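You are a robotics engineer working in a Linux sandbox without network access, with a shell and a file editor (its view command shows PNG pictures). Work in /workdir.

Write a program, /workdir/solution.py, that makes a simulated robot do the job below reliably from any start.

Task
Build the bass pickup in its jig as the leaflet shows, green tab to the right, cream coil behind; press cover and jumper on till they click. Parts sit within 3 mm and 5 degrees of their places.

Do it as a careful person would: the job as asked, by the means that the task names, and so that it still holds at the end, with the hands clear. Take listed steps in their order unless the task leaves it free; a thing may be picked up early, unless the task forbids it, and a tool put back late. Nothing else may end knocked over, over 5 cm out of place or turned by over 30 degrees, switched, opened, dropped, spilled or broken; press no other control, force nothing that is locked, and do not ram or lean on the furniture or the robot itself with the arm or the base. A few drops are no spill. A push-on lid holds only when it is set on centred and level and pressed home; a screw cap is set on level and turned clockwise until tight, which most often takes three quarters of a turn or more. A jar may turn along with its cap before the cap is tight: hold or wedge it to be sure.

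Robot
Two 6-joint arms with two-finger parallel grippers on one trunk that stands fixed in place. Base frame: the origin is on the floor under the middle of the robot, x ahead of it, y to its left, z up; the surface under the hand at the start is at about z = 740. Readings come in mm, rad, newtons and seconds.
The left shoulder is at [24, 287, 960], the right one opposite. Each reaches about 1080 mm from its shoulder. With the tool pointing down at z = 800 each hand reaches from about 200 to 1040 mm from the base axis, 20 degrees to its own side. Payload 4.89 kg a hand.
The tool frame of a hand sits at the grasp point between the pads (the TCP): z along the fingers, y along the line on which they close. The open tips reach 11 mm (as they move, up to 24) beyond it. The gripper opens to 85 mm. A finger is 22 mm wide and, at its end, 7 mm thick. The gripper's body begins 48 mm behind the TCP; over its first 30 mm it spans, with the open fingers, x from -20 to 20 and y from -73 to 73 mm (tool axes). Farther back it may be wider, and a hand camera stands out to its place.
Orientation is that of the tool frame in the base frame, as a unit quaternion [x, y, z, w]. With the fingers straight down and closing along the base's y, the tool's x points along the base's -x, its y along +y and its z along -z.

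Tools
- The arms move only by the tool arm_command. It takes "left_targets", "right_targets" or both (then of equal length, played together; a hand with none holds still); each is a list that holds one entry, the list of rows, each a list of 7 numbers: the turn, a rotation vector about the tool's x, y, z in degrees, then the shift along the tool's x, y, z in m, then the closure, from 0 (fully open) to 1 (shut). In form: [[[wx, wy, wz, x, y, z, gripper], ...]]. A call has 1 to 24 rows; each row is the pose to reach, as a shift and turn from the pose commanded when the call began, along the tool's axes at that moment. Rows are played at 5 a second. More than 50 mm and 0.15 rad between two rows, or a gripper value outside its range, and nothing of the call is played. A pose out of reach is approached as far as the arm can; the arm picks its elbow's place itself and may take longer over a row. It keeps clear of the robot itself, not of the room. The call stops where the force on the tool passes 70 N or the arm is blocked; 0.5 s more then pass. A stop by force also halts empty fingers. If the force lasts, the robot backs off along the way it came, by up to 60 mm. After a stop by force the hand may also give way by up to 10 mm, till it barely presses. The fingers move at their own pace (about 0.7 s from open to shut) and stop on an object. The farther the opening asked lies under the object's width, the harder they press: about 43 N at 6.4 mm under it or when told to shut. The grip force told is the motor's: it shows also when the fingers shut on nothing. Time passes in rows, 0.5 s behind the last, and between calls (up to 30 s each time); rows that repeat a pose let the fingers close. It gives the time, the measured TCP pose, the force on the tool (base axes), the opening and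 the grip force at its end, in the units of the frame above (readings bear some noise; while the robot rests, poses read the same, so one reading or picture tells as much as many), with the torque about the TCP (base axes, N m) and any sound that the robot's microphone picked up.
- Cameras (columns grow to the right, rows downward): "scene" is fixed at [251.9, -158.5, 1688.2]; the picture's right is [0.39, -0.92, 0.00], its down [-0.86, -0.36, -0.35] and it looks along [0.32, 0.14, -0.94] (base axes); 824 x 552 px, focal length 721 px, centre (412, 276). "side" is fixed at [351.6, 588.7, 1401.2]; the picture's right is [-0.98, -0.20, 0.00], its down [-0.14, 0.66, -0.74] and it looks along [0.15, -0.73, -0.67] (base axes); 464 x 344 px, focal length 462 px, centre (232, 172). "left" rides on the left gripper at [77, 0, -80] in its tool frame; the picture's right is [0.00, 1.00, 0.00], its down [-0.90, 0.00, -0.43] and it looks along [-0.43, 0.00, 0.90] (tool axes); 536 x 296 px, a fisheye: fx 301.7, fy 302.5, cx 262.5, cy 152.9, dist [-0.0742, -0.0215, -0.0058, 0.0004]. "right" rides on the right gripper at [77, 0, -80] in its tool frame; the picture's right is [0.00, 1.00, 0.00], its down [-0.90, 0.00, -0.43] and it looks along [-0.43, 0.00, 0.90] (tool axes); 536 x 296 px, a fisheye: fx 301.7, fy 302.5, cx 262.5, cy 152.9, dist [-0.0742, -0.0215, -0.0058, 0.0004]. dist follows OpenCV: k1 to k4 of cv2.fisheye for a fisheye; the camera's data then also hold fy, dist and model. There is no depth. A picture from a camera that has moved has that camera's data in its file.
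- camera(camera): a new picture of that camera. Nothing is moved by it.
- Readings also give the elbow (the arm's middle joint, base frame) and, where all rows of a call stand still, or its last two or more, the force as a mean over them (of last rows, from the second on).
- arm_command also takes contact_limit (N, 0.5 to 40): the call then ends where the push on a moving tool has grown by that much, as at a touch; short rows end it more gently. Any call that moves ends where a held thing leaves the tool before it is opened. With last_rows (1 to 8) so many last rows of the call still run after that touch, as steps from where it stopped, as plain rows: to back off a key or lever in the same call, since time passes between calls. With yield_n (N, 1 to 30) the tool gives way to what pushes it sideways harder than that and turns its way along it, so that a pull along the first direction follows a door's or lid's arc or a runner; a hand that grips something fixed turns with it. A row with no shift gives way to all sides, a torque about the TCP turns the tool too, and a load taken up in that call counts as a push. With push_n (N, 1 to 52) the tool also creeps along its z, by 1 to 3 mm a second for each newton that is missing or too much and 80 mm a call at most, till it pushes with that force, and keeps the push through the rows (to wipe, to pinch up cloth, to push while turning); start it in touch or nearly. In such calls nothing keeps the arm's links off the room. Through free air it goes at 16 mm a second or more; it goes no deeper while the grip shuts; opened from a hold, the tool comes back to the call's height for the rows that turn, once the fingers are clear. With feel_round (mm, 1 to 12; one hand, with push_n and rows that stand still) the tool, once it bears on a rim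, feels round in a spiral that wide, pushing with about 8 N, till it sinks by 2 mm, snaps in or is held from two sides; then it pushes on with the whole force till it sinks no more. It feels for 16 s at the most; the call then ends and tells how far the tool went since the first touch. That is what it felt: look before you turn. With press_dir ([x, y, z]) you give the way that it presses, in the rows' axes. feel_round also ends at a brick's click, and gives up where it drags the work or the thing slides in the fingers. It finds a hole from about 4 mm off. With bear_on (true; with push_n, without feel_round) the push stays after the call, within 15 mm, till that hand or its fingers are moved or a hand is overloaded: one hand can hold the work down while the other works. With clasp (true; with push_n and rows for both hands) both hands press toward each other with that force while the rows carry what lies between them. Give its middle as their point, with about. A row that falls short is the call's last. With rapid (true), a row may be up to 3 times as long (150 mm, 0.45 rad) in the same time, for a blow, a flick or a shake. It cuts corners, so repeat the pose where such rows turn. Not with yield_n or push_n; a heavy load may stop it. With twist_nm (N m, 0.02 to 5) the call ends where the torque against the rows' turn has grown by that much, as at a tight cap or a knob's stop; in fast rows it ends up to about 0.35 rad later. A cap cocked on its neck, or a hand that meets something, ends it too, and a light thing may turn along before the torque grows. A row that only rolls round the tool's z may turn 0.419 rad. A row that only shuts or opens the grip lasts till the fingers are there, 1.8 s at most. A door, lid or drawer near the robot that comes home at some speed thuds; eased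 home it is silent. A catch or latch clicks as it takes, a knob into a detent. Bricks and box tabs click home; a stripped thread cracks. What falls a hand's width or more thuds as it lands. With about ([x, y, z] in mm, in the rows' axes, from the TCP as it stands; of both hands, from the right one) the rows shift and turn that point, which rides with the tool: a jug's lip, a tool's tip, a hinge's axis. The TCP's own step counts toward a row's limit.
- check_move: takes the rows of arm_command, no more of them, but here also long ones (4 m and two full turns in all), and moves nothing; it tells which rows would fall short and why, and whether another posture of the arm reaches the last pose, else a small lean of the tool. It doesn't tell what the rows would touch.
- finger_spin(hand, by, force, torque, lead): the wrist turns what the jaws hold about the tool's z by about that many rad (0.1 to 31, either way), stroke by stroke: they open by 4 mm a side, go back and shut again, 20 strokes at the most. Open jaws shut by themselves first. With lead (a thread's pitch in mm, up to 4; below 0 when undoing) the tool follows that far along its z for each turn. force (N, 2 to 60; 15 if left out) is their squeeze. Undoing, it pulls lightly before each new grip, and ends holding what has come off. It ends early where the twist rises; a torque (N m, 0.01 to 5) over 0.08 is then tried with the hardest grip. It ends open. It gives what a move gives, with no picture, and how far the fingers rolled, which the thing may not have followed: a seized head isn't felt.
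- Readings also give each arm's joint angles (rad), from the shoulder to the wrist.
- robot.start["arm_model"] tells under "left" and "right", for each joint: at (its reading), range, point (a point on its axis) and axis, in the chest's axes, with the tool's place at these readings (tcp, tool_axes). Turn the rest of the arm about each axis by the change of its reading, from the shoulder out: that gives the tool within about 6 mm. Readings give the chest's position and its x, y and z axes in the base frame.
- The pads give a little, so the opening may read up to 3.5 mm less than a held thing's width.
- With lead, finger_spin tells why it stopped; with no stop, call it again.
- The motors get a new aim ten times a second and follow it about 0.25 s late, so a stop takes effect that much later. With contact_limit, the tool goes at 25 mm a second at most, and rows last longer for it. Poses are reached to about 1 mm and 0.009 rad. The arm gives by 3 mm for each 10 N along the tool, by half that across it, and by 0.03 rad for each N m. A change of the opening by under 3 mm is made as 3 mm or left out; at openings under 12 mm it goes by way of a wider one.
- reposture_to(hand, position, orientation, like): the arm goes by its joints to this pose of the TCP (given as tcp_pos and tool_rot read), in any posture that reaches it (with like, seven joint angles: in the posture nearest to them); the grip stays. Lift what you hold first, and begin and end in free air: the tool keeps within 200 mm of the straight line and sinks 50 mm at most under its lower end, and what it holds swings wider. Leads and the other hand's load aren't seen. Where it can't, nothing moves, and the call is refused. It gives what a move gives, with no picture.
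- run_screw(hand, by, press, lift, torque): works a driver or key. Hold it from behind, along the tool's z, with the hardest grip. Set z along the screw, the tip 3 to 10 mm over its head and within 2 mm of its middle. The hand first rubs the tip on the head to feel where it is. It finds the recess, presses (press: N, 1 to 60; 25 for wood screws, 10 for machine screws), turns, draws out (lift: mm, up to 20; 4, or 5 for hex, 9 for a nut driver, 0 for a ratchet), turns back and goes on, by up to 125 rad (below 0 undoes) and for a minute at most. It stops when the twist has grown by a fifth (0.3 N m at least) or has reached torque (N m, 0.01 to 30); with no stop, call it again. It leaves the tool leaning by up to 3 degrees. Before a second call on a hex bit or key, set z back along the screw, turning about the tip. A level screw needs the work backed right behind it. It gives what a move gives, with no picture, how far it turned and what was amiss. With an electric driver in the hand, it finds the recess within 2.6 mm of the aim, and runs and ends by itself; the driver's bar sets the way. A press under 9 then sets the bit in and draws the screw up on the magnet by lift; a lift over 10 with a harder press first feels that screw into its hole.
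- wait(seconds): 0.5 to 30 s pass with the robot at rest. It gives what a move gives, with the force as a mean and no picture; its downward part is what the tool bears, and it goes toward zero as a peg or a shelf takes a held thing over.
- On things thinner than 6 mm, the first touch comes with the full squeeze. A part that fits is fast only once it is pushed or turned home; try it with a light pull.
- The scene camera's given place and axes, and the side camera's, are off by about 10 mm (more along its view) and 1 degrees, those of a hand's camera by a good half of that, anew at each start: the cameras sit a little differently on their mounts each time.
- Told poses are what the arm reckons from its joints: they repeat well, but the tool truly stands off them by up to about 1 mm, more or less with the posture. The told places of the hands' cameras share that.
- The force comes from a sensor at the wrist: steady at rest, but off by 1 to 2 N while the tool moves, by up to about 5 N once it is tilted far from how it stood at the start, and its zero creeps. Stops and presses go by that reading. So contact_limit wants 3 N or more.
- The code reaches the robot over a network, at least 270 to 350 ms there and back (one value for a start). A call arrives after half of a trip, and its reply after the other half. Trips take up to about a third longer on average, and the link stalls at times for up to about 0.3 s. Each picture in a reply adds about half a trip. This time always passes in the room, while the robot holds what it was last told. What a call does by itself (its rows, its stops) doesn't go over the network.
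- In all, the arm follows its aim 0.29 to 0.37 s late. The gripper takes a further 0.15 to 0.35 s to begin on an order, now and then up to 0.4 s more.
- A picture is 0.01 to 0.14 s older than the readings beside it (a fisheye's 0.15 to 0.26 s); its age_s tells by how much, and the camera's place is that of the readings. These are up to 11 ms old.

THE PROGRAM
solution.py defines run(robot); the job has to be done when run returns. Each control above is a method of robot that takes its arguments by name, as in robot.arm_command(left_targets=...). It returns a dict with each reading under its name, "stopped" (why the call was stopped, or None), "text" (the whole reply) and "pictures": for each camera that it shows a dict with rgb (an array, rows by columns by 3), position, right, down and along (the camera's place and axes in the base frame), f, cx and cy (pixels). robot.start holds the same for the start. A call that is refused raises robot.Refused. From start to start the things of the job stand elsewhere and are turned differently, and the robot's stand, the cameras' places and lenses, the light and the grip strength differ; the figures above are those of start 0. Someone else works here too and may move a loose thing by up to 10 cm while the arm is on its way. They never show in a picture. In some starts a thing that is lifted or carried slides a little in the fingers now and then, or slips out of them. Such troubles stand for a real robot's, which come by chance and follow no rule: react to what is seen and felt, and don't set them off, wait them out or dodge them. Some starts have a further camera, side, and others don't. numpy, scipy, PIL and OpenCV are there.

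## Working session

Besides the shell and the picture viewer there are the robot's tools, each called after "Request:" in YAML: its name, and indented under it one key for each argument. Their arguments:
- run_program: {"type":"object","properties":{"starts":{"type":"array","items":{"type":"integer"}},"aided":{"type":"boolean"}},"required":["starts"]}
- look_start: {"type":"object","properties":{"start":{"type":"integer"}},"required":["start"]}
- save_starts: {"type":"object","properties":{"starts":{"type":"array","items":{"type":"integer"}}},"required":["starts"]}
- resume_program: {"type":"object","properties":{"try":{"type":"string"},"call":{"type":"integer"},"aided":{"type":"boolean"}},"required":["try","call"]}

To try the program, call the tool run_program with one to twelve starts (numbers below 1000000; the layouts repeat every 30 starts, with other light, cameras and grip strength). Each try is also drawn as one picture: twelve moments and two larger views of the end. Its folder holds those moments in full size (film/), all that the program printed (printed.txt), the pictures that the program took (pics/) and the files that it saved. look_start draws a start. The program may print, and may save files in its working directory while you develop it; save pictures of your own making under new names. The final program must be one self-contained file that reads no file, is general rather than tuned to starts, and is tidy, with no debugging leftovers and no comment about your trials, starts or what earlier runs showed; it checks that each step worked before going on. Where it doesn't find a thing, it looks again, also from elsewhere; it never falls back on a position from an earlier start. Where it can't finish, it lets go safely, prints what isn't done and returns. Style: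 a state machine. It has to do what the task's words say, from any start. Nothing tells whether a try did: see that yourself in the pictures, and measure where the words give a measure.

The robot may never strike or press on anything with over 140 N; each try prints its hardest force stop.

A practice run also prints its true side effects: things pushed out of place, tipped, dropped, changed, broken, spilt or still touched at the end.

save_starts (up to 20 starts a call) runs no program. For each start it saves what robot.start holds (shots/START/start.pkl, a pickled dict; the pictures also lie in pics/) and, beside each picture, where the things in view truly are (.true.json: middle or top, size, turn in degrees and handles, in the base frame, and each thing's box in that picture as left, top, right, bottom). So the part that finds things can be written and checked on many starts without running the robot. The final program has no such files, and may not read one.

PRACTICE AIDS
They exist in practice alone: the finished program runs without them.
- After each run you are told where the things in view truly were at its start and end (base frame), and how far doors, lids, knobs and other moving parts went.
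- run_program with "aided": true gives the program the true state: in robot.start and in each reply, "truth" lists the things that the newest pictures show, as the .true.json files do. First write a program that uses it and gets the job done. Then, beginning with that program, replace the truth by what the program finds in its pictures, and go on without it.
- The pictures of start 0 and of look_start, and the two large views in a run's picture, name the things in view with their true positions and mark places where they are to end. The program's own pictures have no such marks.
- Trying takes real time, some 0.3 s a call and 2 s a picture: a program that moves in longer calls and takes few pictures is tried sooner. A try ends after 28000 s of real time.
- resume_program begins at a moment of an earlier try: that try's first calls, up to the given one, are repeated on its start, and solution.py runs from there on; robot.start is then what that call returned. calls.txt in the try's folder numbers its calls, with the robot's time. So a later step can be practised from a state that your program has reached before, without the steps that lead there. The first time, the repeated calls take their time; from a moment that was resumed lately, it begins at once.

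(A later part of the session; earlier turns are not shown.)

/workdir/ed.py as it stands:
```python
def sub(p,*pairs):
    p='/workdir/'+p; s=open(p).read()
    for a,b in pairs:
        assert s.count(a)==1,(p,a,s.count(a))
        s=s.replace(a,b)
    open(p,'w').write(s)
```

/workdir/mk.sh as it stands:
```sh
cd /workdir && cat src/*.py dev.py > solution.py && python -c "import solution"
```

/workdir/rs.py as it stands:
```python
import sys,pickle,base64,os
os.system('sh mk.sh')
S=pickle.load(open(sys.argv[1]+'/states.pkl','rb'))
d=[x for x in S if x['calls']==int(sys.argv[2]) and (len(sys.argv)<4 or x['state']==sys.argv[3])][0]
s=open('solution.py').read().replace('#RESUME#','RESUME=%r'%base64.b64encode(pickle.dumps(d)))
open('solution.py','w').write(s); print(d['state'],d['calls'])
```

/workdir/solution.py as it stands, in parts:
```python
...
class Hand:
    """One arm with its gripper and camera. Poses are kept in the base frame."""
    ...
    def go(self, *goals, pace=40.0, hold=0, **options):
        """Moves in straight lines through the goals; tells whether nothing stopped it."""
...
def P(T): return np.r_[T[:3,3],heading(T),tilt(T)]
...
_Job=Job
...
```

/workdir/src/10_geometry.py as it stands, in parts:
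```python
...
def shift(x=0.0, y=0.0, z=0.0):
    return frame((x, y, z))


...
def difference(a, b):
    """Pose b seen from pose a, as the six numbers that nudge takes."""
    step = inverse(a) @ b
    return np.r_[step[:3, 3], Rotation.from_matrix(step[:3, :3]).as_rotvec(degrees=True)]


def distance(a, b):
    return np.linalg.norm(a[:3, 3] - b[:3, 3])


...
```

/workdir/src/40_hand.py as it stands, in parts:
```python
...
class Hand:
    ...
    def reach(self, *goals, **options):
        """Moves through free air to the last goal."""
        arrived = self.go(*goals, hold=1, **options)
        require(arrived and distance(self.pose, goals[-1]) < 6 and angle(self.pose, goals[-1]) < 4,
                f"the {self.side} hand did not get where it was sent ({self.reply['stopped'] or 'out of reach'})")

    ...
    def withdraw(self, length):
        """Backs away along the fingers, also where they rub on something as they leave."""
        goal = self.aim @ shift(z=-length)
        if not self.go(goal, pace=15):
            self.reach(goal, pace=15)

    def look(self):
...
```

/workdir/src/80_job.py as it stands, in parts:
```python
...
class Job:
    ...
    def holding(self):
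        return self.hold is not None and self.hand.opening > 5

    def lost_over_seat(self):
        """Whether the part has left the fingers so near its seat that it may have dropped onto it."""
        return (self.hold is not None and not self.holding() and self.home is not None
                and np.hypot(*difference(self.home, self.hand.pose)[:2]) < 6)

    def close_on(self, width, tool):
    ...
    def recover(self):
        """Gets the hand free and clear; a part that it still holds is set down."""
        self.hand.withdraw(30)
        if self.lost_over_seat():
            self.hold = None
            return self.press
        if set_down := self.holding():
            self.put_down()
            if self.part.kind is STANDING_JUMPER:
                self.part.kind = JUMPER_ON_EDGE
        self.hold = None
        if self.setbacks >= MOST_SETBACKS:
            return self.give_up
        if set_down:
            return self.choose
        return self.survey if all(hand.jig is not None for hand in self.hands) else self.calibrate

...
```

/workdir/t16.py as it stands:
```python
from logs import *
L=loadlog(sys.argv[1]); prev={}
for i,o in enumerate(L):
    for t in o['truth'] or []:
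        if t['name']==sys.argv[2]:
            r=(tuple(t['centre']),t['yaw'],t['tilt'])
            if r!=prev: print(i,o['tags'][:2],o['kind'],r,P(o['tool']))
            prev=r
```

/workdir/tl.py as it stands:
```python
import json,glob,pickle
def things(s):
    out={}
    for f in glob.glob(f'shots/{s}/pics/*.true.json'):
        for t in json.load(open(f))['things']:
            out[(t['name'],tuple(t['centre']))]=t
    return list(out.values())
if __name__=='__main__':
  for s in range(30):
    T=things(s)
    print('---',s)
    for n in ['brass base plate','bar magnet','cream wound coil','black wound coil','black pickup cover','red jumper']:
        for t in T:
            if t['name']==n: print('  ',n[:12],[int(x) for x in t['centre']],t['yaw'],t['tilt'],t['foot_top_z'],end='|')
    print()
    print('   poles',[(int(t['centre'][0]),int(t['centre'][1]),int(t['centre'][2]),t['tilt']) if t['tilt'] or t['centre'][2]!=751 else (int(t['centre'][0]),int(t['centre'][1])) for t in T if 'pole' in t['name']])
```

```bash
cd /workdir && cat logs.py st.py sb.py; python t16.py runs/029_start73 "red jumper" | tail -30; python t16.py runs/029_start73 "brass base plate" | tail -12
```

```text
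from lib import *
from tl import things
NAME={'base plate':'brass base plate','bar magnet':'bar magnet','black coil':'black wound coil','cream coil':'cream wound coil','pole piece':'steel pole piece','lying pole piece':'steel pole piece','cover':'black pickup cover','jumper':'red jumper','lying jumper':'red jumper'}
def loadlog(f): return pickle.load(open(f'{f}/log.pkl','rb'))
def mk(o):
    p=dict(o['pic']); p['rgb']=cv2.imdecode(p['rgb'],1)
    v=View(p,o['mount']); v.tool=o['tool']; v.fingers=moved(fingers(o['opening']),v.tool); v.raw=p['rgb']; return v
def judge(th,T):
    best=None
    for t in T:
        if t['name']!=NAME.get(th.kind.name) or (t['tilt']==90)!=('lying' in th.kind.name): continue
        c=apply(th.pose,(10,0,12.5)) if th.kind is BASE_PLATE else apply(th.pose,(0,0,(t['foot_top_z'][1]-t['foot_top_z'][0])/2))
        d=c-t['centre']; a=(heading(th.pose)-t['yaw']+th.kind.period/2)%th.kind.period-th.kind.period/2
        if th.kind.period==ROUND: a=0
        if np.linalg.norm(d[:2])<4: best=np.r_[d,a,tilt(th.pose)-t['tilt']%90]
    return best
import sys,glob,re,collections
n=collections.Counter()
for f in sorted(sum((glob.glob(f'runs/{p}*/dev.txt') for p in sys.argv[1:]),[])):
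    T=[l.rstrip() for l in open(f)]
    for i,l in enumerate(T):
        if l.startswith('-- insert'):
            kind=l[10:l.index(' call')].rsplit(' ',1); n[kind[0]]+=1
            j=i+1
            while j<len(T) and not T[j].startswith(('-- choose','-- recover','-- take','-- finish')): j+=1
            B=T[i+1:j]
            if any(b.startswith(('felt','Setback')) for b in B) or T[j].startswith('-- take'):
                sh=lambda b: re.sub(r' +',' ',re.sub(r'stopped in row \d+ \(\w+ hand\): (the force.*)?|; the comm.*|\] \[.*?\]','',b))[:64].replace('it sank and bears again, or','SANK')
                print(f[5:-8],*kind,'|',' | '.join(sh(b) for b in B if b.startswith(('down','felt','touch','Setback'))))
print(n)
import sys,re
for run in sys.argv[1:]:
    T=[l.rstrip() for l in open(f'runs/{run}/dev.txt')]; seen=set()
    for i,l in enumerate(T):
        if l.startswith(('Setback','Trace','Detour')) and l not in seen:
            seen.add(l); a=i
            while a>0 and not T[a].startswith(('-- approach','-- choose')): a-=1
            print('=====',run)
            out=[re.sub(r'; the commanded.*|stopped in row| hand\)|the force on the tool changed.*','',re.sub(r' +',' ',x))[:170] for x in T[a:i+1]]
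            print(' | '.join(x for x in out if not x.startswith(('-- grasp','-- insert','over','-- press'))))
0 ['calibrate', 'g'] None ((776.0, -179.0, 746.0), -93.0, 90) [554.41  30.53 972.76 179.88 179.85]
94 ['approach', 'g'] lying jumper ((535.0, 0.0, 746.0), -90.0, 90) [534.78 -49.39 847.56  89.83 179.84]
96 ['examine', 'g'] lying jumper ((536.0, 0.0, 746.0), -90.0, 90) [536.49 -45.1  780.5   90.24 145.11]
98 ['approach', 'g'] jumper ((536.0, -1.0, 748.0), 90.0, 0) [536.12  45.85 847.97 -89.92 179.9 ]
100 ['line_up', 'g'] jumper ((635.0, 0.0, 793.0), 90.0, 1) [635.27  -3.57 815.63 -89.89 179.55]
101 ['line_up', 'g'] jumper ((635.0, 0.0, 779.0), 90.0, 0) [635.39  -3.52 801.31 -89.87 179.74]
102 ['survey', 'g'] jumper ((635.0, -21.0, 772.0), 90.0, 4) [ 684.73   16.01  924.06 -179.66  175.4 ]
116 ['examine', 'g'] jumper on edge ((535.0, 81.0, 751.0), 90.0, 0) [535.52  37.66 780.56  90.03 145.02]
173 ['survey', 'g'] jumper on edge ((535.0, 82.0, 751.0), 90.0, 0) [735.14 104.66 924.4  179.94 175.1 ]
0 ['calibrate', 'g'] None ((503.0, -11.0, 761.0), 2.0, 8) [554.41  30.53 972.76 179.88 179.85]
28 ['line_up', 'g'] base plate ((635.0, 52.0, 791.0), -90.0, 1) [635.85 103.14 812.46 -89.72 179.86]
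29 ['line_up', 'g'] base plate ((636.0, 51.0, 777.0), -90.0, 1) [635.82 102.53 797.97 -89.7  179.47]
30 ['approach', 'g'] bar magnet ((635.0, 50.0, 766.0), -90.0, 0) [542.33 195.56 846.65  90.42 179.69]
102 ['survey', 'g'] jumper ((634.0, 29.0, 770.0), -90.0, 4) [ 684.73   16.01  924.06 -179.66  175.4 ]
116 ['examine', 'g'] jumper on edge ((534.0, 131.0, 752.0), -89.0, 0) [535.52  37.66 780.56  90.03 145.02]
173 ['survey', 'g'] jumper on edge ((534.0, 132.0, 752.0), -89.0, 0) [735.14 104.66 924.4  179.94 175.1 ]
```

```bash
cd /workdir && for r in 73 71 84 85 70; do echo == $r; grep -n -A16 -- "-- insert jumper" runs/029_start$r/dev.txt | head -24 | cut -c1-230; done
```

```text
== 73
325:-- insert jumper right call 414 t 0
326-down 1.14 [ 0.16 -0.23 -1.14  0.16 -0.18  0.38] [-2.5 -0.7  4.3] None
327-felt 0.94 [-0.14 -0.23 -0.94  0.16 -0.18  0.3 ] [-5.2 -2.2 14.5] None
328-felt 0.84 [-0.24 -0.33 -0.84  0.24 -0.43  0.3 ] [-8.9 -1.8 25. ] None
329-   ~ heard: snap
330-felt -0.06 [-0.44  0.07  0.06  0.24 -0.43  0.13] [-10.5  -2.6  34.3] None
331--- press jumper right call 422 t 892
332-touch  -3.99 [-0.4 -3.8 -0.5] True
333-Setback: the jumper is not on its seat
334--- recover jumper right call 426 t 899
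335--- survey jumper right call 427 t 900
336-   ~ heard: thud
337-   look 102
338-   look 103
339-   look 104
340-   look 105
341-   look 106
== 71
359:-- insert jumper left call 464 t 0
360-down 0.85 [-0.29 -0.07 -0.85 -0.02 -0.17  0.09] [-1.2  0.9  4.6] None
361-felt 0.65 [-0.39 -0.17 -0.65 -0.27  0.07  0.01] [-3.9  2.7 14.1] None
362-felt 0.55 [-0.29 -0.27 -0.55 -0.18 -0.01  0.01] [-6.7  4.5 24.3] None
363-   ~ heard: snap
364-felt -0.65 [-0.29  0.13  0.65 -0.35 -0.33  0.01] [-10.8  11.1  36.5] None
365--- press jumper left call 472 t 959
366-touch  -4.31 [-0.7  0.3 -2.7] True
367-Setback: the jumper is not on its seat
368--- recover jumper left call 476 t 965
369--- survey jumper left call 477 t 966
370-   look 118
371-   look 119
372-   look 120
373-   look 121
374-   look 122
375-   look 123
== 84
316:-- insert jumper right call 409 t 0
317-down 6.76 [ 0.51 -0.47 -6.76 -0.19 -0.03  0.  ] [-0.5  0.1  0.7] stopped in row 6 (right hand): the force on the tool changed by as much as was asked; the commanded pose now lies on the row's line, as far along as the tool got
318-felt 0.96 [-0.59 -0.37 -0.96 -0.1   0.05 -0.08] [-1.   0.   1.2] stopped in row 6 (right hand): it sank and bears again, or is held from two sides; the commanded pose is now the measured one
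319-felt 0.76 [-0.89 -0.37 -0.76 -0.19 -0.03 -0.08] [-4.6 -1.7 15.5] None
320-felt 0.56 [-1.09 -0.47 -0.56 -0.02 -0.19 -0.16] [-6.5 -0.7 23.9] None
321-   ~ heard: snap
322-felt -0.54 [-0.99  0.03  0.54 -0.02 -0.03 -0.16] [-9.3 -4.7 35.3] None
323--- press jumper right call 418 t 890
324-touch  -3.21 [-0.9 -1.   2.4] True
325-Setback: the jumper is not on its seat
326--- recover jumper right call 422 t 896
327--- survey jumper right call 423 t 898
328-   ~ heard: thud
329-   look 92
330-   look 93
331-   look 94
332-   look 95
== 85
314:-- insert jumper left call 400 t 0
315-down 6.82 [ 0.57 -0.2  -6.82 -0.01  0.04 -0.1 ] [0.1 0.7 1.4] stopped in row 6 (left hand): the force on the tool changed by as much as was asked; the commanded pose now lies on the row's line, as far along as the tool got
316-felt 1.32 [ 0.18  0.   -1.32  0.24 -0.36 -0.59] [0.6 0.3 2.4] stopped in row 6 (left hand): it sank and bears again, or is held from two sides; the commanded pose is now the measured one
317-felt 1.02 [ 0.28 -0.49 -1.02  0.32 -0.44 -0.59] [-3.4  3.4 16.5] None
318-   ~ heard: snap
319-felt -0.08 [-0.02 -0.3   0.08  0.32 -0.44 -0.59] [-4.9  5.  24.2] None
320--- press jumper left call 408 t 846
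321-touch  0.29 [0.2 0.5 1. ] True
322--- choose jumper left call 413 t 855
323--- finish jumper left call 413 t 855
324-The pickup is built.
== 70
293:-- insert jumper left call 365 t 0
294-down 1.35 [ 0.19 -0.48 -1.35 -0.24  0.1   0.26] [0.  1.  7.6] None
295-felt 1.15 [ 0.29 -0.68 -1.15 -0.08 -0.06  0.26] [-2.9  2.4 16.1] None
296-   ~ heard: snap
297-felt -0.15 [-0.21 -0.38  0.15 -0.   -0.14  0.26] [-5.6  3.9 25.8] None
298--- press jumper left call 372 t 717
299-touch  0.00 [ 0.2 -0.3  1.7] True
300--- choose jumper left call 376 t 723
301--- finish jumper left call 376 t 723
302-The pickup is built.
```

```bash
cd /workdir && python rs.py runs/029_start73 414 insert && cat >> solution.py <<'EOF'
_p2=Hand._play
def p2(self,poses,**o):
    r=_p2(self,poses,**o); print('play',o,P(poses[-1]),P(self.pose),self.force,self.opening, self.reply['text'][:150].replace('\n',' / ') if o else ''); return r
Hand._play=p2
_Job.recover=lambda s:None
EOF
```

```text
insert 414
```

Request:
resume_program:
  try: "029_start73"
  call: 414
  aided: true

```text
start 73: the program ran to its end; ended at 899 s after 12 calls; force stops 0; side effects: bp link is still touched; picture: runs/030_start73/film.png
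truly, at the start (base frame, mm): brass base plate middle [503.0, -11.0, 761.0], turned 2.0 degrees; bar magnet middle [541.0, 246.0, 753.0], turned -90.0 degrees; cream wound coil middle [711.0, -66.0, 746.0], turned 78.0 degrees; black wound coil middle [551.0, -115.0, 746.0], turned -93.0 degrees; steel pole piece middle [417.0, 85.0, 751.0], turned 108.0 degrees; steel pole piece middle [535.0, 124.0, 751.0], turned -151.0 degrees; steel pole piece middle [423.0, -167.0, 751.0], turned -19.0 degrees; steel pole piece middle [577.0, 164.0, 751.0], turned 142.0 degrees; steel pole piece middle [538.0, 56.0, 751.0], turned 164.0 degrees; steel pole piece middle [589.0, -191.0, 751.0], turned 41.0 degrees; steel pole piece middle [608.0, -50.0, 751.0], turned 112.0 degrees; steel pole piece middle [544.0, 166.0, 751.0], turned 42.0 degrees; black pickup cover middle [686.0, 212.0, 750.0], turned -94.0 degrees; red jumper middle [776.0, -179.0, 746.0], turned -93.0 degrees; tuner plate middle [561.0, -288.0, 746.0], turned -94.0 degrees; tuner plate middle [673.0, -292.0, 746.0], turned -85.0 degrees
truly, at the end (base frame, mm): brass base plate middle [635.0, 49.0, 779.0], turned -90.0 degrees; bar magnet middle [635.0, 58.0, 770.0], turned -90.0 degrees; cream wound coil middle [646.0, 60.0, 779.0], turned 90.0 degrees; black wound coil middle [624.0, 60.0, 779.0], turned -90.0 degrees; steel pole piece middle [624.0, 32.0, 784.0], turned 143.0 degrees; steel pole piece middle [646.0, 50.0, 780.0], turned 41.0 degrees; steel pole piece middle [624.0, 88.0, 773.0], turned -29.0 degrees; steel pole piece middle [646.0, 69.0, 777.0], turned 147.0 degrees; steel pole piece middle [646.0, 32.0, 784.0], turned -168.0 degrees; steel pole piece middle [624.0, 69.0, 777.0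], turned -152.0 degrees; steel pole piece middle [624.0, 50.0, 780.0], turned 87.0 degrees; steel pole piece middle [646.0, 87.0, 773.0], turned 88.0 degrees; black pickup cover middle [635.0, 59.0, 777.0], turned -90.0 degrees; red jumper middle [635.0, 0.0, 787.0], turned 90.0 degrees; pickup leaflet middle [846.0, 60.0, 873.0], turned -90.0 degrees; brass slide middle [437.0, 417.0, 769.0], turned -90.0 degrees
Setback: the jumper is not on its seat
```

```bash
cd /workdir && cut -c1-330 runs/030_start73/dev.txt
```

```text
-- insert jumper right call 414 t 875
play {} [635.97  -3.64 799.56 -90.03 179.98] [636.6   -4.3  799.7  -89.84 179.84] [-0.5 -0.1  0.2] 14.80 
play {} [635.97  -3.64 797.56 -90.03 179.98] [635.9   -3.   797.5  -90.4  179.77] [-1.  -0.1 -0.4] 14.80 
down 1.24 [-0.44  0.37 -1.24 -0.17  0.14  0.38] [-1.7 -0.5  6.5] None
play {'contact_limit': 8} [635.97  -3.64 786.06 -90.03 179.98] [635.6   -3.2  788.8  -90.4  179.77] [-1.7 -0.5  6.5] 14.80 clock: 881.2 / left_tcp_pos: [380.0, 499.0, 1022.1] / left_tool_rot: [0.002, 1.0, 0.0, -0.002] / left_ft_force: [0.0, 0.3, 0.8] / left_moment: [-0.06, -0.01, 
felt 1.14 [-0.74  0.07 -1.14  0.32 -0.18 -0.19] [-2.4 -1.  14.9] None
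play {'push_n': 15} [635.82  -3.47 787.15 -90.18 179.9 ] [635.9   -2.9  788.7  -89.84 179.64] [-2.4 -1.  14.9] 14.80 clock: 883.4 / left_tcp_pos: [379.8, 499.0, 1022.2] / left_tool_rot: [0.002, 1.0, 0.0, -0.002] / left_ft_force: [0.0, 0.7, 1.1] / left_mean force: [0.12, 0.47
felt 0.94 [-0.84  0.07 -0.94  0.32 -0.18 -0.19] [-5.  -2.4 25.3] None
play {'push_n': 25} [635.9   -2.9  788.7  -89.84 179.64] [635.9   -2.8  788.5  -89.84 179.64] [-5.  -2.4 25.3] 14.80 clock: 885.6 / left_tcp_pos: [379.7, 499.0, 1022.4] / left_tool_rot: [0.002, 1.0, 0.001, -0.002] / left_ft_force: [0.4, 0.7, 1.0] / left_mean force: [0.12, 0.
   ~ heard: snap
felt 0.04 [-0.74  0.27 -0.04  0.08 -0.1  -0.19] [-9.1 -5.  34.6] None
play {'push_n': 35} [635.9   -2.8  788.5  -89.84 179.64] [635.7   -2.9  787.6  -89.84 179.89] [-9.1 -5.  34.6] 14.80 clock: 887.8 / left_tcp_pos: [379.4, 498.9, 1022.5] / left_tool_rot: [0.002, 1.0, 0.001, -0.002] / left_ft_force: [0.2, 0.3, 0.7] / left_mean force: [0.12, 0.
play {} [635.7   -2.9  787.6  -89.84 179.89] [635.7   -2.9  787.8  -89.84 179.84] [-1.3  0.5 -0.4] 20.80 
play {} [635.66  -2.92 809.68 -89.84 179.88] [636.3   -3.9  793.3  -89.84 179.84] [-0.9 -0.2 -0.5] 20.80 
-- press jumper right call 422 t 892
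play {} [636.3   -3.9  793.3  -89.84 179.84] [635.8   -3.8  793.2  -89.84 179.84] [-1.3 -0.1 -1. ] 14.80 
play {} [635.43  -3.37 793.26 -90.07 179.98] [635.2   -3.6  792.9  -90.4  179.89] [ 0.  -2.7 -1.1] 14.80 
touch  -4.49 [ 0.1 -2.8 -1. ] True
play {'contact_limit': 5} [635.43  -3.37 793.39 -90.07 179.98] [635.2   -3.6  792.9  -90.4  179.89] [ 0.1 -2.8 -1. ] 14.80 clock: 897.6 / left_tcp_pos: [380.4, 499.0, 1021.9] / left_tool_rot: [0.002, 1.0, 0.001, -0.002] / left_ft_force: [-0.1, -0.4, -0.1] / left_moment: [0.04, 0.0
play {} [635.32  -3.45 815.19 -90.2  179.96] [634.7   -2.8  815.3  -90.4  179.68] [-0.5 -0.5 -3.9] 14.80 
Setback: the jumper is not on its seat
```

```bash
cd /workdir && python rs.py runs/029_start73 414 insert && cat >> solution.py <<'EOF'
_p2=Hand._play
def p2(self,poses,**o):
    r=_p2(self,poses,**o); print('play',o,len(poses),P(poses[-1]),P(self.pose),self.force,self.opening, [l for l in self.reply['text'].split('\n') if not re.match(r'(left|right)_(tcp|tool|ft|mom|grip|joint|elb|mean)|chest',l)]); return r
Hand._play=p2
def pr(s):
    for k in range(3): s.hand.go(hold=1)
_Job.press=pr
EOF
```

```text
insert 414
```

Request:
resume_program:
  try: "029_start73"
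  call: 414
  aided: true

```text
start 73: the program ran to its end; ended at 896 s after 11 calls; force stops 0; side effects: none; picture: runs/031_start73/film.png
truly, at the start (base frame, mm): brass base plate middle [503.0, -11.0, 761.0], turned 2.0 degrees; bar magnet middle [541.0, 246.0, 753.0], turned -90.0 degrees; cream wound coil middle [711.0, -66.0, 746.0], turned 78.0 degrees; black wound coil middle [551.0, -115.0, 746.0], turned -93.0 degrees; steel pole piece middle [417.0, 85.0, 751.0], turned 108.0 degrees; steel pole piece middle [535.0, 124.0, 751.0], turned -151.0 degrees; steel pole piece middle [423.0, -167.0, 751.0], turned -19.0 degrees; steel pole piece middle [577.0, 164.0, 751.0], turned 142.0 degrees; steel pole piece middle [538.0, 56.0, 751.0], turned 164.0 degrees; steel pole piece middle [589.0, -191.0, 751.0], turned 41.0 degrees; steel pole piece middle [608.0, -50.0, 751.0], turned 112.0 degrees; steel pole piece middle [544.0, 166.0, 751.0], turned 42.0 degrees; black pickup cover middle [686.0, 212.0, 750.0], turned -94.0 degrees; red jumper middle [776.0, -179.0, 746.0], turned -93.0 degrees; tuner plate middle [561.0, -288.0, 746.0], turned -94.0 degrees; tuner plate middle [673.0, -292.0, 746.0], turned -85.0 degrees
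truly, at the end (base frame, mm): brass base plate middle [635.0, 50.0, 766.0], turned -90.0 degrees; steel pole piece middle [624.0, 32.0, 768.0], turned 143.0 degrees; steel pole piece middle [647.0, 51.0, 768.0], turned 42.0 degrees; steel pole piece middle [624.0, 89.0, 768.0], turned -29.0 degrees; steel pole piece middle [646.0, 70.0, 768.0], turned 147.0 degrees; steel pole piece middle [647.0, 32.0, 768.0], turned -168.0 degrees; steel pole piece middle [624.0, 70.0, 768.0], turned -151.0 degrees; steel pole piece middle [625.0, 51.0, 768.0], turned 88.0 degrees; steel pole piece middle [646.0, 89.0, 768.0], turned 89.0 degrees; black pickup cover middle [635.0, 60.0, 767.0], turned -90.0 degrees; red jumper middle [635.0, 0.0, 765.0], turned 90.0 degrees; pickup leaflet middle [846.0, 60.0, 873.0], turned -90.0 degrees; brass slide middle [437.0, 417.0, 769.0], turned -90.0 degrees; amber oil bottle middle [301.0, 417.0, 779.0], turned -90.0 degrees; white polish bottle middle [499.0, 423.0, 788.0], turned -90.0 degrees; red pick tin middle [369.0, 423.0, 753.0], turned -90.0 degrees
```

```bash
cd /workdir && cut -c1-500 runs/031_start73/dev.txt
```

```text
-- insert jumper right call 414 t 875
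play {} 2 [635.97  -3.64 799.56 -90.03 179.98] [636.6   -4.1  799.5  -89.84 179.84] [-0.6 -0.1  0.3] 14.80 ['clock: 877.5', "right joints allow a turn about the tool's z of: [4.189, -1.92]"]
play {} 2 [635.97  -3.64 797.56 -90.03 179.98] [635.2   -3.4  797.5  -90.4  179.77] [-0.9 -0.1 -0.4] 14.80 ['clock: 878.9', "right joints allow a turn about the tool's z of: [4.189, -1.92]"]
down 1.04 [-0.64 -0.03 -1.04 -0.17  0.14  0.38] [-2.2 -0.9  5.9] None
play {'contact_limit': 8} 6 [635.97  -3.64 786.06 -90.03 179.98] [636.    -3.   788.6  -90.4  179.77] [-2.2 -0.9  5.9] 14.80 ['clock: 881.1', "right joints allow a turn about the tool's z of: [4.189, -1.92]"]
felt 0.94 [-0.94 -0.13 -0.94 -0.25  0.06  0.38] [-5.2 -2.  15. ] None
play {'push_n': 15} 6 [635.98  -3.39 787.07 -90.18 179.9 ] [636.1   -2.7  788.5  -90.4  179.74] [-5.2 -2.  15. ] 14.80 ['clock: 883.4', "right joints allow a turn about the tool's z of: [4.189, -1.92]"]
felt 0.74 [-0.84 -0.13 -0.74 -0.08 -0.26  0.13] [-8.9 -1.9 23.7] None
play {'push_n': 25} 6 [636.1   -2.7  788.5  -90.4  179.74] [636.1   -2.8  788.3  -90.16 179.74] [-8.9 -1.9 23.7] 14.80 ['clock: 885.6', "right joints allow a turn about the tool's z of: [4.189, -1.92]"]
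   ~ heard: snap
felt 0.04 [-0.64  0.07 -0.04 -0.17 -0.34  0.05] [-10.8  -3.1  34.5] None
play {'push_n': 35} 6 [636.1   -2.8  788.3  -90.16 179.74] [635.9   -3.   787.6  -90.08 179.64] [-10.8  -3.1  34.5] 14.80 ['clock: 887.8', "right joints allow a turn about the tool's z of: [4.189, -1.92]", 'heard: snap']
play {} 5 [635.9   -3.   787.6  -90.08 179.64] [635.8   -3.   787.8  -90.08 179.66] [-0.7 -0.3 -0.2] 20.80 ['clock: 891.0', "right joints allow a turn about the tool's z of: [4.189, -1.92]"]
play {} 2 [635.93  -3.11 809.68 -90.08 179.65] [636.2   -3.7  793.7  -90.08 179.66] [-1.2 -0.3 -0.6] 20.80 ['clock: 892.5', "right joints allow a turn about the tool's z of: [4.189, -1.92]"]
play {} 1 [636.2   -3.7  793.7  -90.08 179.66] [636.1   -3.7  793.4  -90.08 179.66] [-1.1 -0.2 -0.6] 20.80 ['clock: 893.7', "right joints allow a turn about the tool's z of: [4.189, -1.92]"]
play {} 1 [636.16  -3.7  793.58 -90.08 179.66] [636.1   -3.7  793.5  -90.08 179.66] [-1.1 -0.2 -0.5] 20.80 ['clock: 894.9', "right joints allow a turn about the tool's z of: [4.189, -1.92]"]
play {} 1 [636.14  -3.7  793.55 -90.08 179.66] [636.1   -3.7  793.5  -90.08 179.66] [-1.3 -0.3 -0.6] 20.80 ['clock: 896.1', "right joints allow a turn about the tool's z of: [4.189, -1.92]"]
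```

```bash
cd /workdir && python - <<'EOF'
from ed import sub
sub('src/40_hand.py',
('''        """Backs away along the fingers, also where they rub on something as they leave."""
        goal = self.aim @ shift(z=-length)
        if not self.go(goal, pace=15):
            self.reach(goal, pace=15)
''','''        """Backs away along the fingers; a rub, or the give of the arm after a push, may cut the first go short."""
        goal = self.aim @ shift(z=-length)
        if not self.go(goal, pace=15) or distance(self.pose, goal) > 2.5:
            self.reach(goal, pace=15)
'''))
sub('src/80_job.py',
('''    def lost_over_seat(self):
        """Whether the part has left the fingers so near its seat that it may have dropped onto it."""
        return (self.hold is not None and not self.holding() and self.home is not None
                and np.hypot(*difference(self.home, self.hand.pose)[:2]) < 6)
''','''    def may_be_seated(self):
        """Whether the part has clicked, or has left the fingers so near its seat that it may have dropped onto it."""
        if self.home is None or self.holding():
            return False
        return self.hand.clicked or self.hold is not None and np.hypot(*difference(self.home, self.hand.pose)[:2]) < 6
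'''),
('if self.lost_over_seat():','if self.may_be_seated():'))
EOF
grep -n "clicked" src/*.py; python rs.py runs/029_start73 414 insert
```

```text
src/40_hand.py:51:        self.closure, self.clicked = 0.0, False
src/40_hand.py:76:        self.clicked |= bool(re.search(r"^heard:.*(snap|click)", self.reply["text"], re.MULTILINE))
src/80_job.py:154:        """Whether the part has clicked, or has left the fingers so near its seat that it may have dropped onto it."""
src/80_job.py:157:        return self.hand.clicked or self.hold is not None and np.hypot(*difference(self.home, self.hand.pose)[:2]) < 6
src/80_job.py:432:            if not self.hand.clicked and abs(height()) < 2.5:
src/80_job.py:445:        self.home, hand.clicked = hand.jig @ seat @ inverse(self.hold), False
src/80_job.py:465:            if height() > step.release + step.play and self.holding() and not hand.clicked:
src/80_job.py:470:        require(guided or hand.clicked, f"the {step.kind.name} does not go onto its seat")
src/80_job.py:493:        if reached > 1.5 or step.clicks and not hand.clicked:
insert 414
```

Request:
resume_program:
  try: "029_start73"
  call: 414
  aided: true

```text
start 73: the program ran to its end; ended at 908 s after 14 calls; force stops 0; side effects: none; picture: runs/032_start73/film.png
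truly, at the start (base frame, mm): brass base plate middle [503.0, -11.0, 761.0], turned 2.0 degrees; bar magnet middle [541.0, 246.0, 753.0], turned -90.0 degrees; cream wound coil middle [711.0, -66.0, 746.0], turned 78.0 degrees; black wound coil middle [551.0, -115.0, 746.0], turned -93.0 degrees; steel pole piece middle [417.0, 85.0, 751.0], turned 108.0 degrees; steel pole piece middle [535.0, 124.0, 751.0], turned -151.0 degrees; steel pole piece middle [423.0, -167.0, 751.0], turned -19.0 degrees; steel pole piece middle [577.0, 164.0, 751.0], turned 142.0 degrees; steel pole piece middle [538.0, 56.0, 751.0], turned 164.0 degrees; steel pole piece middle [589.0, -191.0, 751.0], turned 41.0 degrees; steel pole piece middle [608.0, -50.0, 751.0], turned 112.0 degrees; steel pole piece middle [544.0, 166.0, 751.0], turned 42.0 degrees; black pickup cover middle [686.0, 212.0, 750.0], turned -94.0 degrees; red jumper middle [776.0, -179.0, 746.0], turned -93.0 degrees; tuner plate middle [561.0, -288.0, 746.0], turned -94.0 degrees; tuner plate middle [673.0, -292.0, 746.0], turned -85.0 degrees
truly, at the end (base frame, mm): brass base plate middle [635.0, 50.0, 766.0], turned -90.0 degrees; steel pole piece middle [624.0, 32.0, 768.0], turned 143.0 degrees; steel pole piece middle [647.0, 51.0, 768.0], turned 42.0 degrees; steel pole piece middle [624.0, 89.0, 768.0], turned -29.0 degrees; steel pole piece middle [646.0, 70.0, 768.0], turned 147.0 degrees; steel pole piece middle [647.0, 32.0, 768.0], turned -168.0 degrees; steel pole piece middle [624.0, 70.0, 768.0], turned -151.0 degrees; steel pole piece middle [625.0, 51.0, 768.0], turned 88.0 degrees; steel pole piece middle [646.0, 89.0, 768.0], turned 89.0 degrees; black pickup cover middle [635.0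, 60.0, 767.0], turned -90.0 degrees; red jumper middle [635.0, 0.0, 765.0], turned 90.0 degrees; brass slide middle [437.0, 417.0, 769.0], turned -90.0 degrees; amber oil bottle middle [301.0, 417.0, 779.0], turned -90.0 degrees; brass bush middle [461.0, -520.0, 757.0], turned -90.0 degrees; brass bush middle [461.0, -470.0, 757.0], turned -90.0 degrees; white polish bottle middle [499.0, 423.0, 788.0], turned -90.0 degrees
The pickup is built.
```

```bash
cd /workdir && cut -c1-200 runs/032_start73/dev.txt; python sb.py 029_start80
```

```text
-- insert jumper right call 414 t 875
down 1.04 [-0.64 -0.03 -1.04 -0.17  0.14  0.38] [-2.2 -0.9  5.9] None
felt 0.94 [-0.94 -0.13 -0.94 -0.25  0.06  0.38] [-5.2 -2.  15. ] None
felt 0.74 [-0.84 -0.13 -0.74 -0.08 -0.26  0.13] [-8.9 -1.9 23.7] None
   ~ heard: snap
felt 0.04 [-0.64  0.07 -0.04 -0.17 -0.34  0.05] [-10.8  -3.1  34.5] None
-- press jumper right call 423 t 894
touch  0.11 [-1.4 -0.1 -0.1] True
-- choose jumper right call 427 t 902
-- finish jumper right call 427 t 902
The pickup is built.
===== 029_start80
-- approach pole piece right call 290 t 602 |  look 70 |  look 71 | refine pole piece [ 0.59 0.41 -0.11 0. 0. 0. ] 0.83 | grip 9.50 | -- move_aside pole piece right call 297 t 620 | Detour the pole piece can't be gripped as it is to be fitted
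===== 029_start80
-- approach jumper left call 373 t 803 |  look 85 |  look 86 | refine jumper [ 1.05 -0.59 -0.04 -0. 0. 0.43] 0.31 | Setback: the jumper is not at its place
===== 029_start80
-- approach lying jumper left call 404 t 862 |  look 99 |  look 100 | refine lying jumper [ 3.24 -0.09 0.06 0. -0. 2.8 ] 0.39 | refine lying jumper [-0.67 -1.55 0.06 -0. -0. 2.92] 0.31 | refine jumper on edge [ 2.36 -0.29 0.08 0. 0. 2.51] 0.41 | refine jumper on edge [ 1.09 -1.03 0.08 -0. -0. 2.88] 0.63 | grip 12.10 | -- lay_down jumper on edge left call 412 t 880 | -- examine jumper on edge left call 417 t 895 |  look 101 | refine lying jumper [-3.57 0.73 0.01 -0. -0. -2.79] 0.54 | refine lying jumper [ 0.22 3.18 -0.01 -0. 0. -2.34] 0.51 | refine jumper on edge [-1.62 0.33 0.07 -0. -0. 0.01] 0.90 | refine jumper on edge [-1.16 0.33 -0.02 -0. 0. 2.39] 0.41 | Detour the jumper rests on a narrow face
```

```bash
cd /workdir && cat t24.py; python t16.py runs/029_start80 "red jumper" | tail -20; grep -h "refine jumper \[" runs/0{18,19,29}_*/dev.txt | awk '{print $NF}' | sort -n | tr '\n' ' '; python t24.py 029_start80 85 86; cat src/70_search.py
```

```text
from logs import *
# usage: run look-indices... ; shows raw pictures enlarged
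L=loadlog('runs/'+sys.argv[1]); ims=[]
for k in sys.argv[2:]:
    o=L[int(k)]; v=mk(o); ims.append(cv2.resize((255*(v.raw/255)**0.8).astype(np.uint8),None,fx=1.35,fy=1.35,interpolation=cv2.INTER_CUBIC))
save(ims,2,'v/a.png')
0 ['calibrate', 'g'] None ((654.0, 35.0, 746.0), 100.0, 90) [554.94  30.1  971.39 179.9  179.78]
82 ['examine', 'g'] lying jumper ((485.0, -1.0, 746.0), 90.0, 90) [484.88 -45.4  780.06  89.89 144.98]
85 ['approach', 'g'] jumper ((486.0, 0.0, 748.0), -90.0, 0) [486.65 -45.05 844.65  90.24 179.94]
86 ['approach', 'g'] jumper ((513.0, 95.0, 748.0), -85.0, 0) [486.55   4.02 811.88  89.76 179.87]
101 ['examine', 'g'] jumper on edge ((485.0, -1.0, 748.0), 90.0, 0) [485.98 -44.88 780.38  90.51 145.28]
103 ['approach', 'g'] lying jumper ((485.0, -2.0, 746.0), -91.0, 90) [486.01  49.17 846.59 -90.54 179.94]
105 ['examine', 'g'] lying jumper ((486.0, 0.0, 746.0), -90.0, 90) [485.41  43.2  779.66 -90.09 145.18]
107 ['approach', 'g'] jumper ((486.0, -2.0, 748.0), 89.0, 0) [487.42  44.41 846.83 -90.69 179.64]
109 ['line_up', 'g'] jumper ((585.0, -1.0, 793.0), 90.0, 0) [585.51  -5.01 814.8  -90.21 179.67]
110 ['line_up', 'g'] jumper ((585.0, -1.0, 779.0), 90.0, 0) [585.59  -6.12 801.49 -90.2  179.68]
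0.31 0.63 0.70 0.71 0.73 0.73 0.74 0.76 0.76 0.76 0.78 0.78 0.79 0.79 0.79 0.80 0.81 0.83 0.85 0.85 0.86 0.87 0.87 0.88 0.88 0.88 0.89 0.89 0.91 0.92 0.92 0.92 0.93 

# ---------------------------------------------------------------- searching the bench

OWN_HALF_WIDTH = 308.0      # farther from the jig, the neighbours have their things
CELL = 1.5


def supports(kind, places, ground):
    """Each height of the ground's solids, and at which of the places that kind of thing may rest on it."""
    heights = {}
    for solid in ground:
        near = solid.clearance(places * (1, 1, 0) + solid.middle * (0, 0, 1)) < kind.model[0].radius
        if near.any():
            top = round(solid.rings[1][:, 2].mean(), 1)
            heights[top] = heights.get(top, False) | near
    return heights


class BenchMap:
    """The colours of the bench from above, blended from many views; sharp for all that lies at the height asked."""

    def __init__(self, views, jig, hidden=()):
        self.views, self.bench = views, jig @ shift(z=-BOARD_HEIGHT)
        self.cells = np.stack(np.meshgrid(np.arange(-330, 330, CELL), np.arange(-270, 200, CELL)), -1)
        self.places = apply(self.bench, np.dstack([self.cells, np.zeros(self.cells.shape[:2])]))
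        self.weights = [self._weights(view, list(hidden)) for view in views]
        self.layers = {}
        self.area = self._bench_area()

    @staticmethod
    def _weights(view, hidden):
        """How much each pixel counts: more the more steeply it looks down, nothing where the bench is hidden."""
        pixels = np.stack(np.meshgrid(*(np.arange(1, size, 3) for size in view.size)), -1)
        rays = view.rays(pixels)
        free = np.isinf(cast(view.fingers + hidden, view.origin, rays.reshape(-1, 3))[0]).reshape(rays.shape[:2])
        free = cv2.erode((free & view.shows(pixels)).astype(np.uint8), np.ones((3, 3)))
        weights = free * np.clip(-rays[..., 2] - 0.6, 0, 1) ** 2
        return cv2.resize(weights.astype(np.float32), tuple(map(int, view.size)))

    def _bench_area(self):
        """The cells behind the front edge of the wooden top and between its sides."""
        wood, from_first = self.layer(WOOD, self.bench[2, 3]) > 0.5, np.logical_or.accumulate
        rows, columns = wood.mean(1) > 0.5, (wood.mean(0) > 0.4) & (np.abs(self.cells[0, :, 0]) < OWN_HALF_WIDTH)
        area = np.outer(from_first(rows), from_first(columns) & from_first(columns[::-1])[::-1])
        return cv2.erode(area.astype(np.uint8), np.ones((3, 3)))

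    def contains(self, thing):
        place = difference(self.bench, thing.pose)[:3]
        return place[2] > -5 and sample(self.area, (place[None, None, :2] - self.cells[0, 0]) / CELL)[0, 0] > 0

    def layer(self, colour, height):
        if (colour, height) not in self.layers:
            points = self.places[::8, ::8] * (1, 1, 0) + (0, 0, height)
            rows, columns = np.indices(self.cells.shape[:2], np.float32) / 8
            total = np.zeros(self.cells.shape[:2] + (2,), np.float32)
            for view, weights in zip(self.views, self.weights):
                pixels = cv2.remap(view.project(points).astype(np.float32), columns, rows, cv2.INTER_LINEAR)
                weighted = np.dstack([view.colours[..., colour] * weights, weights])
                total += cv2.remap(weighted, pixels, None, cv2.INTER_LINEAR)
            self.layers[colour, height] = total[..., 0] / (total[..., 1] + 1e-3)
        return self.layers[colour, height]

    @staticmethod
    def _templates(marks, degrees):
        span = int(max(np.hypot(*np.add(np.abs(mark.middle), mark.half_size)) for mark in marks) / CELL) + 5
        places = np.stack(np.meshgrid(*[np.arange(-span, span + 1) * CELL] * 2), -1) @ rot("z", degrees)[:2, :2]
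        templates = {}
        for mark in marks:
            beyond = np.abs(places - mark.middle) - mark.half_size + mark.radius
            outside = np.linalg.norm(np.maximum(beyond, 0), axis=-1) + np.minimum(beyond.max(-1), 0) - mark.radius
            patch, band = np.clip(0.5 - outside / CELL, 0, 1), np.clip(2.2 - np.abs(outside - 4) / CELL, 0, 1)
            template = mark.weight * patch / patch.sum() - mark.contrast * band / band.sum()
            templates[mark.colour] = templates.get(mark.colour, 0) + template.astype(np.float32)
        return templates

    def sightings(self, kind, headings, ground, most):
        """The places where the map looks most like that kind of thing, the best first."""
        scores, choices = np.zeros(self.cells.shape[:2]), np.zeros(self.cells.shape)
        heights = supports(kind, self.places, ground)
        for degrees in headings:
            templates = self._templates(kind.marks, degrees)
            for height, near in heights.items():
                score = self.area * near * sum(cv2.filter2D(self.layer(colour, height + kind.top), -1, template)
                                               for colour, template in templates.items())
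                choices[score > scores] = degrees, height - self.bench[2, 3]
                scores = np.maximum(scores, score)
        found = []
        while len(found) < most and scores.max() > 0.3:
            peak = np.unravel_index(scores.argmax(), scores.shape)
            degrees, support = choices[peak]
            found.append(Thing(kind, self.bench @ shift(*self.cells[peak], support) @ turn("z", degrees), scores[peak]))
            scores[np.linalg.norm(self.cells - self.cells[peak], axis=-1) < max(12, 0.6 * kind.model[0].radius)] = 0
        return found

    def best_views(self, thing, count):
        middle = apply(thing.pose, (0, 0, thing.kind.top))
        merits = [sample(weights, np.clip(view.project(middle), 0, view.size)[None, None])[0, 0]
                  for view, weights in zip(self.views, self.weights)]
        return [self.views[k] for k in np.argsort(merits)[::-1][:count] if merits[k] > 0.002]


def refine(thing, views, ground, reach):
    """The thing at the pose that the views show; its quality is the share of its edges that is seen."""
    kind = thing.kind
    model, spin = (FREE_POLE, 0.01) if kind is STANDING_POLE else (kind.model, 6)
    may_tilt = kind.may_tilt or thing.askew and kind.model[0].radius > 20
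    lean = 8 if may_tilt else 0.02
    pose = thing.pose
    for _ in range(1 + may_tilt):
        pose, match = fit(model, pose, views, (4, 4, 5 if len(views) > 1 else 0.3, lean, lean, spin), reach)
    misses = [height - pose[2, 3] for height in supports(kind, pose[:3, 3], ground)]
    miss = min(misses, key=abs, default=np.inf)
    if tilt(pose) < 2.5 and abs(miss) < (2 if len(misses) > 1 else 6) and not thing.askew:
        level = frame(pose[:3, 3] + (0, 0, miss), rot("z", heading(pose)))
        pose, match = fit(model, level, views, (2, 2, 0.1, 0.02, 0.02, spin), 4)
    return Thing(kind, pose, match, thing.askew)


def find_fixtures(views, jig):
    """The leaflet, the rack and the tray, as far as they are seen."""
    bench = BenchMap(views, jig)
    return [thing for kind in (STANDING_LEAFLET, POLE_RACK, PARTS_TRAY)
            for thing in bench.sightings(kind, np.arange(-6, 6.1, 1), moved(BENCH, jig), 1)]


def find_parts(bench, wanted, ground, doubts, askew=False):
    """The loose parts. wanted lists the kind of each; doubts tells how often a thing was sought there in vain."""
    candidates = []
    for kind in SOUGHT_KINDS:
        if kind.ready() in wanted:
            headings = [0] if kind.period == ROUND else np.arange(0, kind.period, 7.5)
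            for sighting in bench.sightings(kind, headings, ground, 6 + wanted.count(kind)):
                if seen_in := bench.best_views(sighting, 4):
                    sighting.askew = askew
                    thing = refine(sighting, seen_in, ground, 6)
                    thing.quality *= sighting.quality
                    if thing.quality > 0.15 and bench.contains(thing):
                        candidates.append(thing)
    found, wanted = [], list(wanted)
    for thing in sorted(candidates, key=lambda c: (c.kind.ready() is STANDING_POLE, -c.quality * 0.5 ** doubts(c))):
        if thing.kind.ready() in wanted and not any(map(thing.overlaps, found)):
            found.append(thing)
            wanted.remove(thing.kind.ready())
    return found
```

View /workdir/v/a.png

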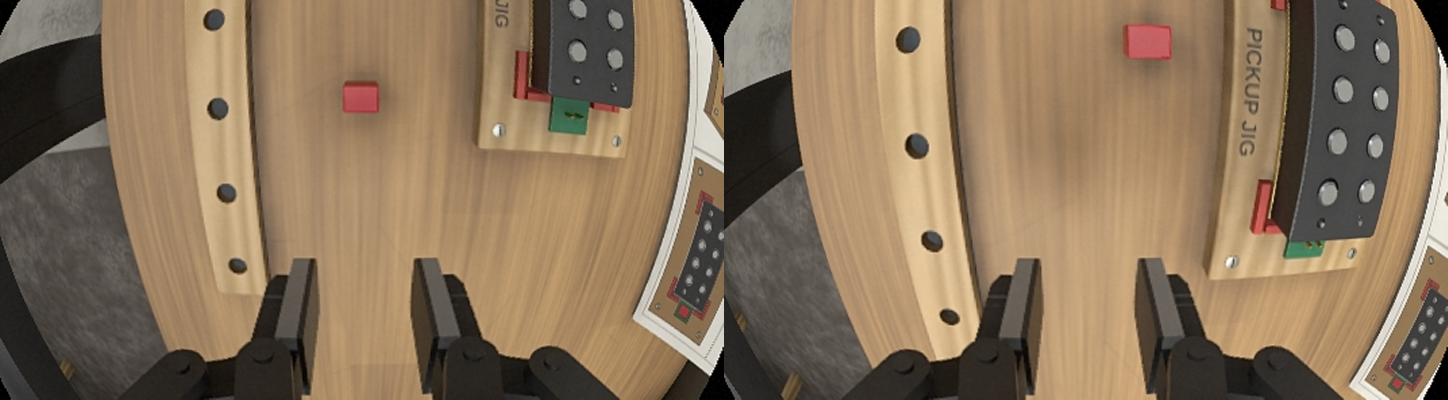

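```bash
cd /workdir && sh mk.sh && python -c "import ast;ast.parse(open('solution.py').read())" && awk 'length>120' src/*.py | wc -l; cp -r src src_bak_033
```

```text
0
```

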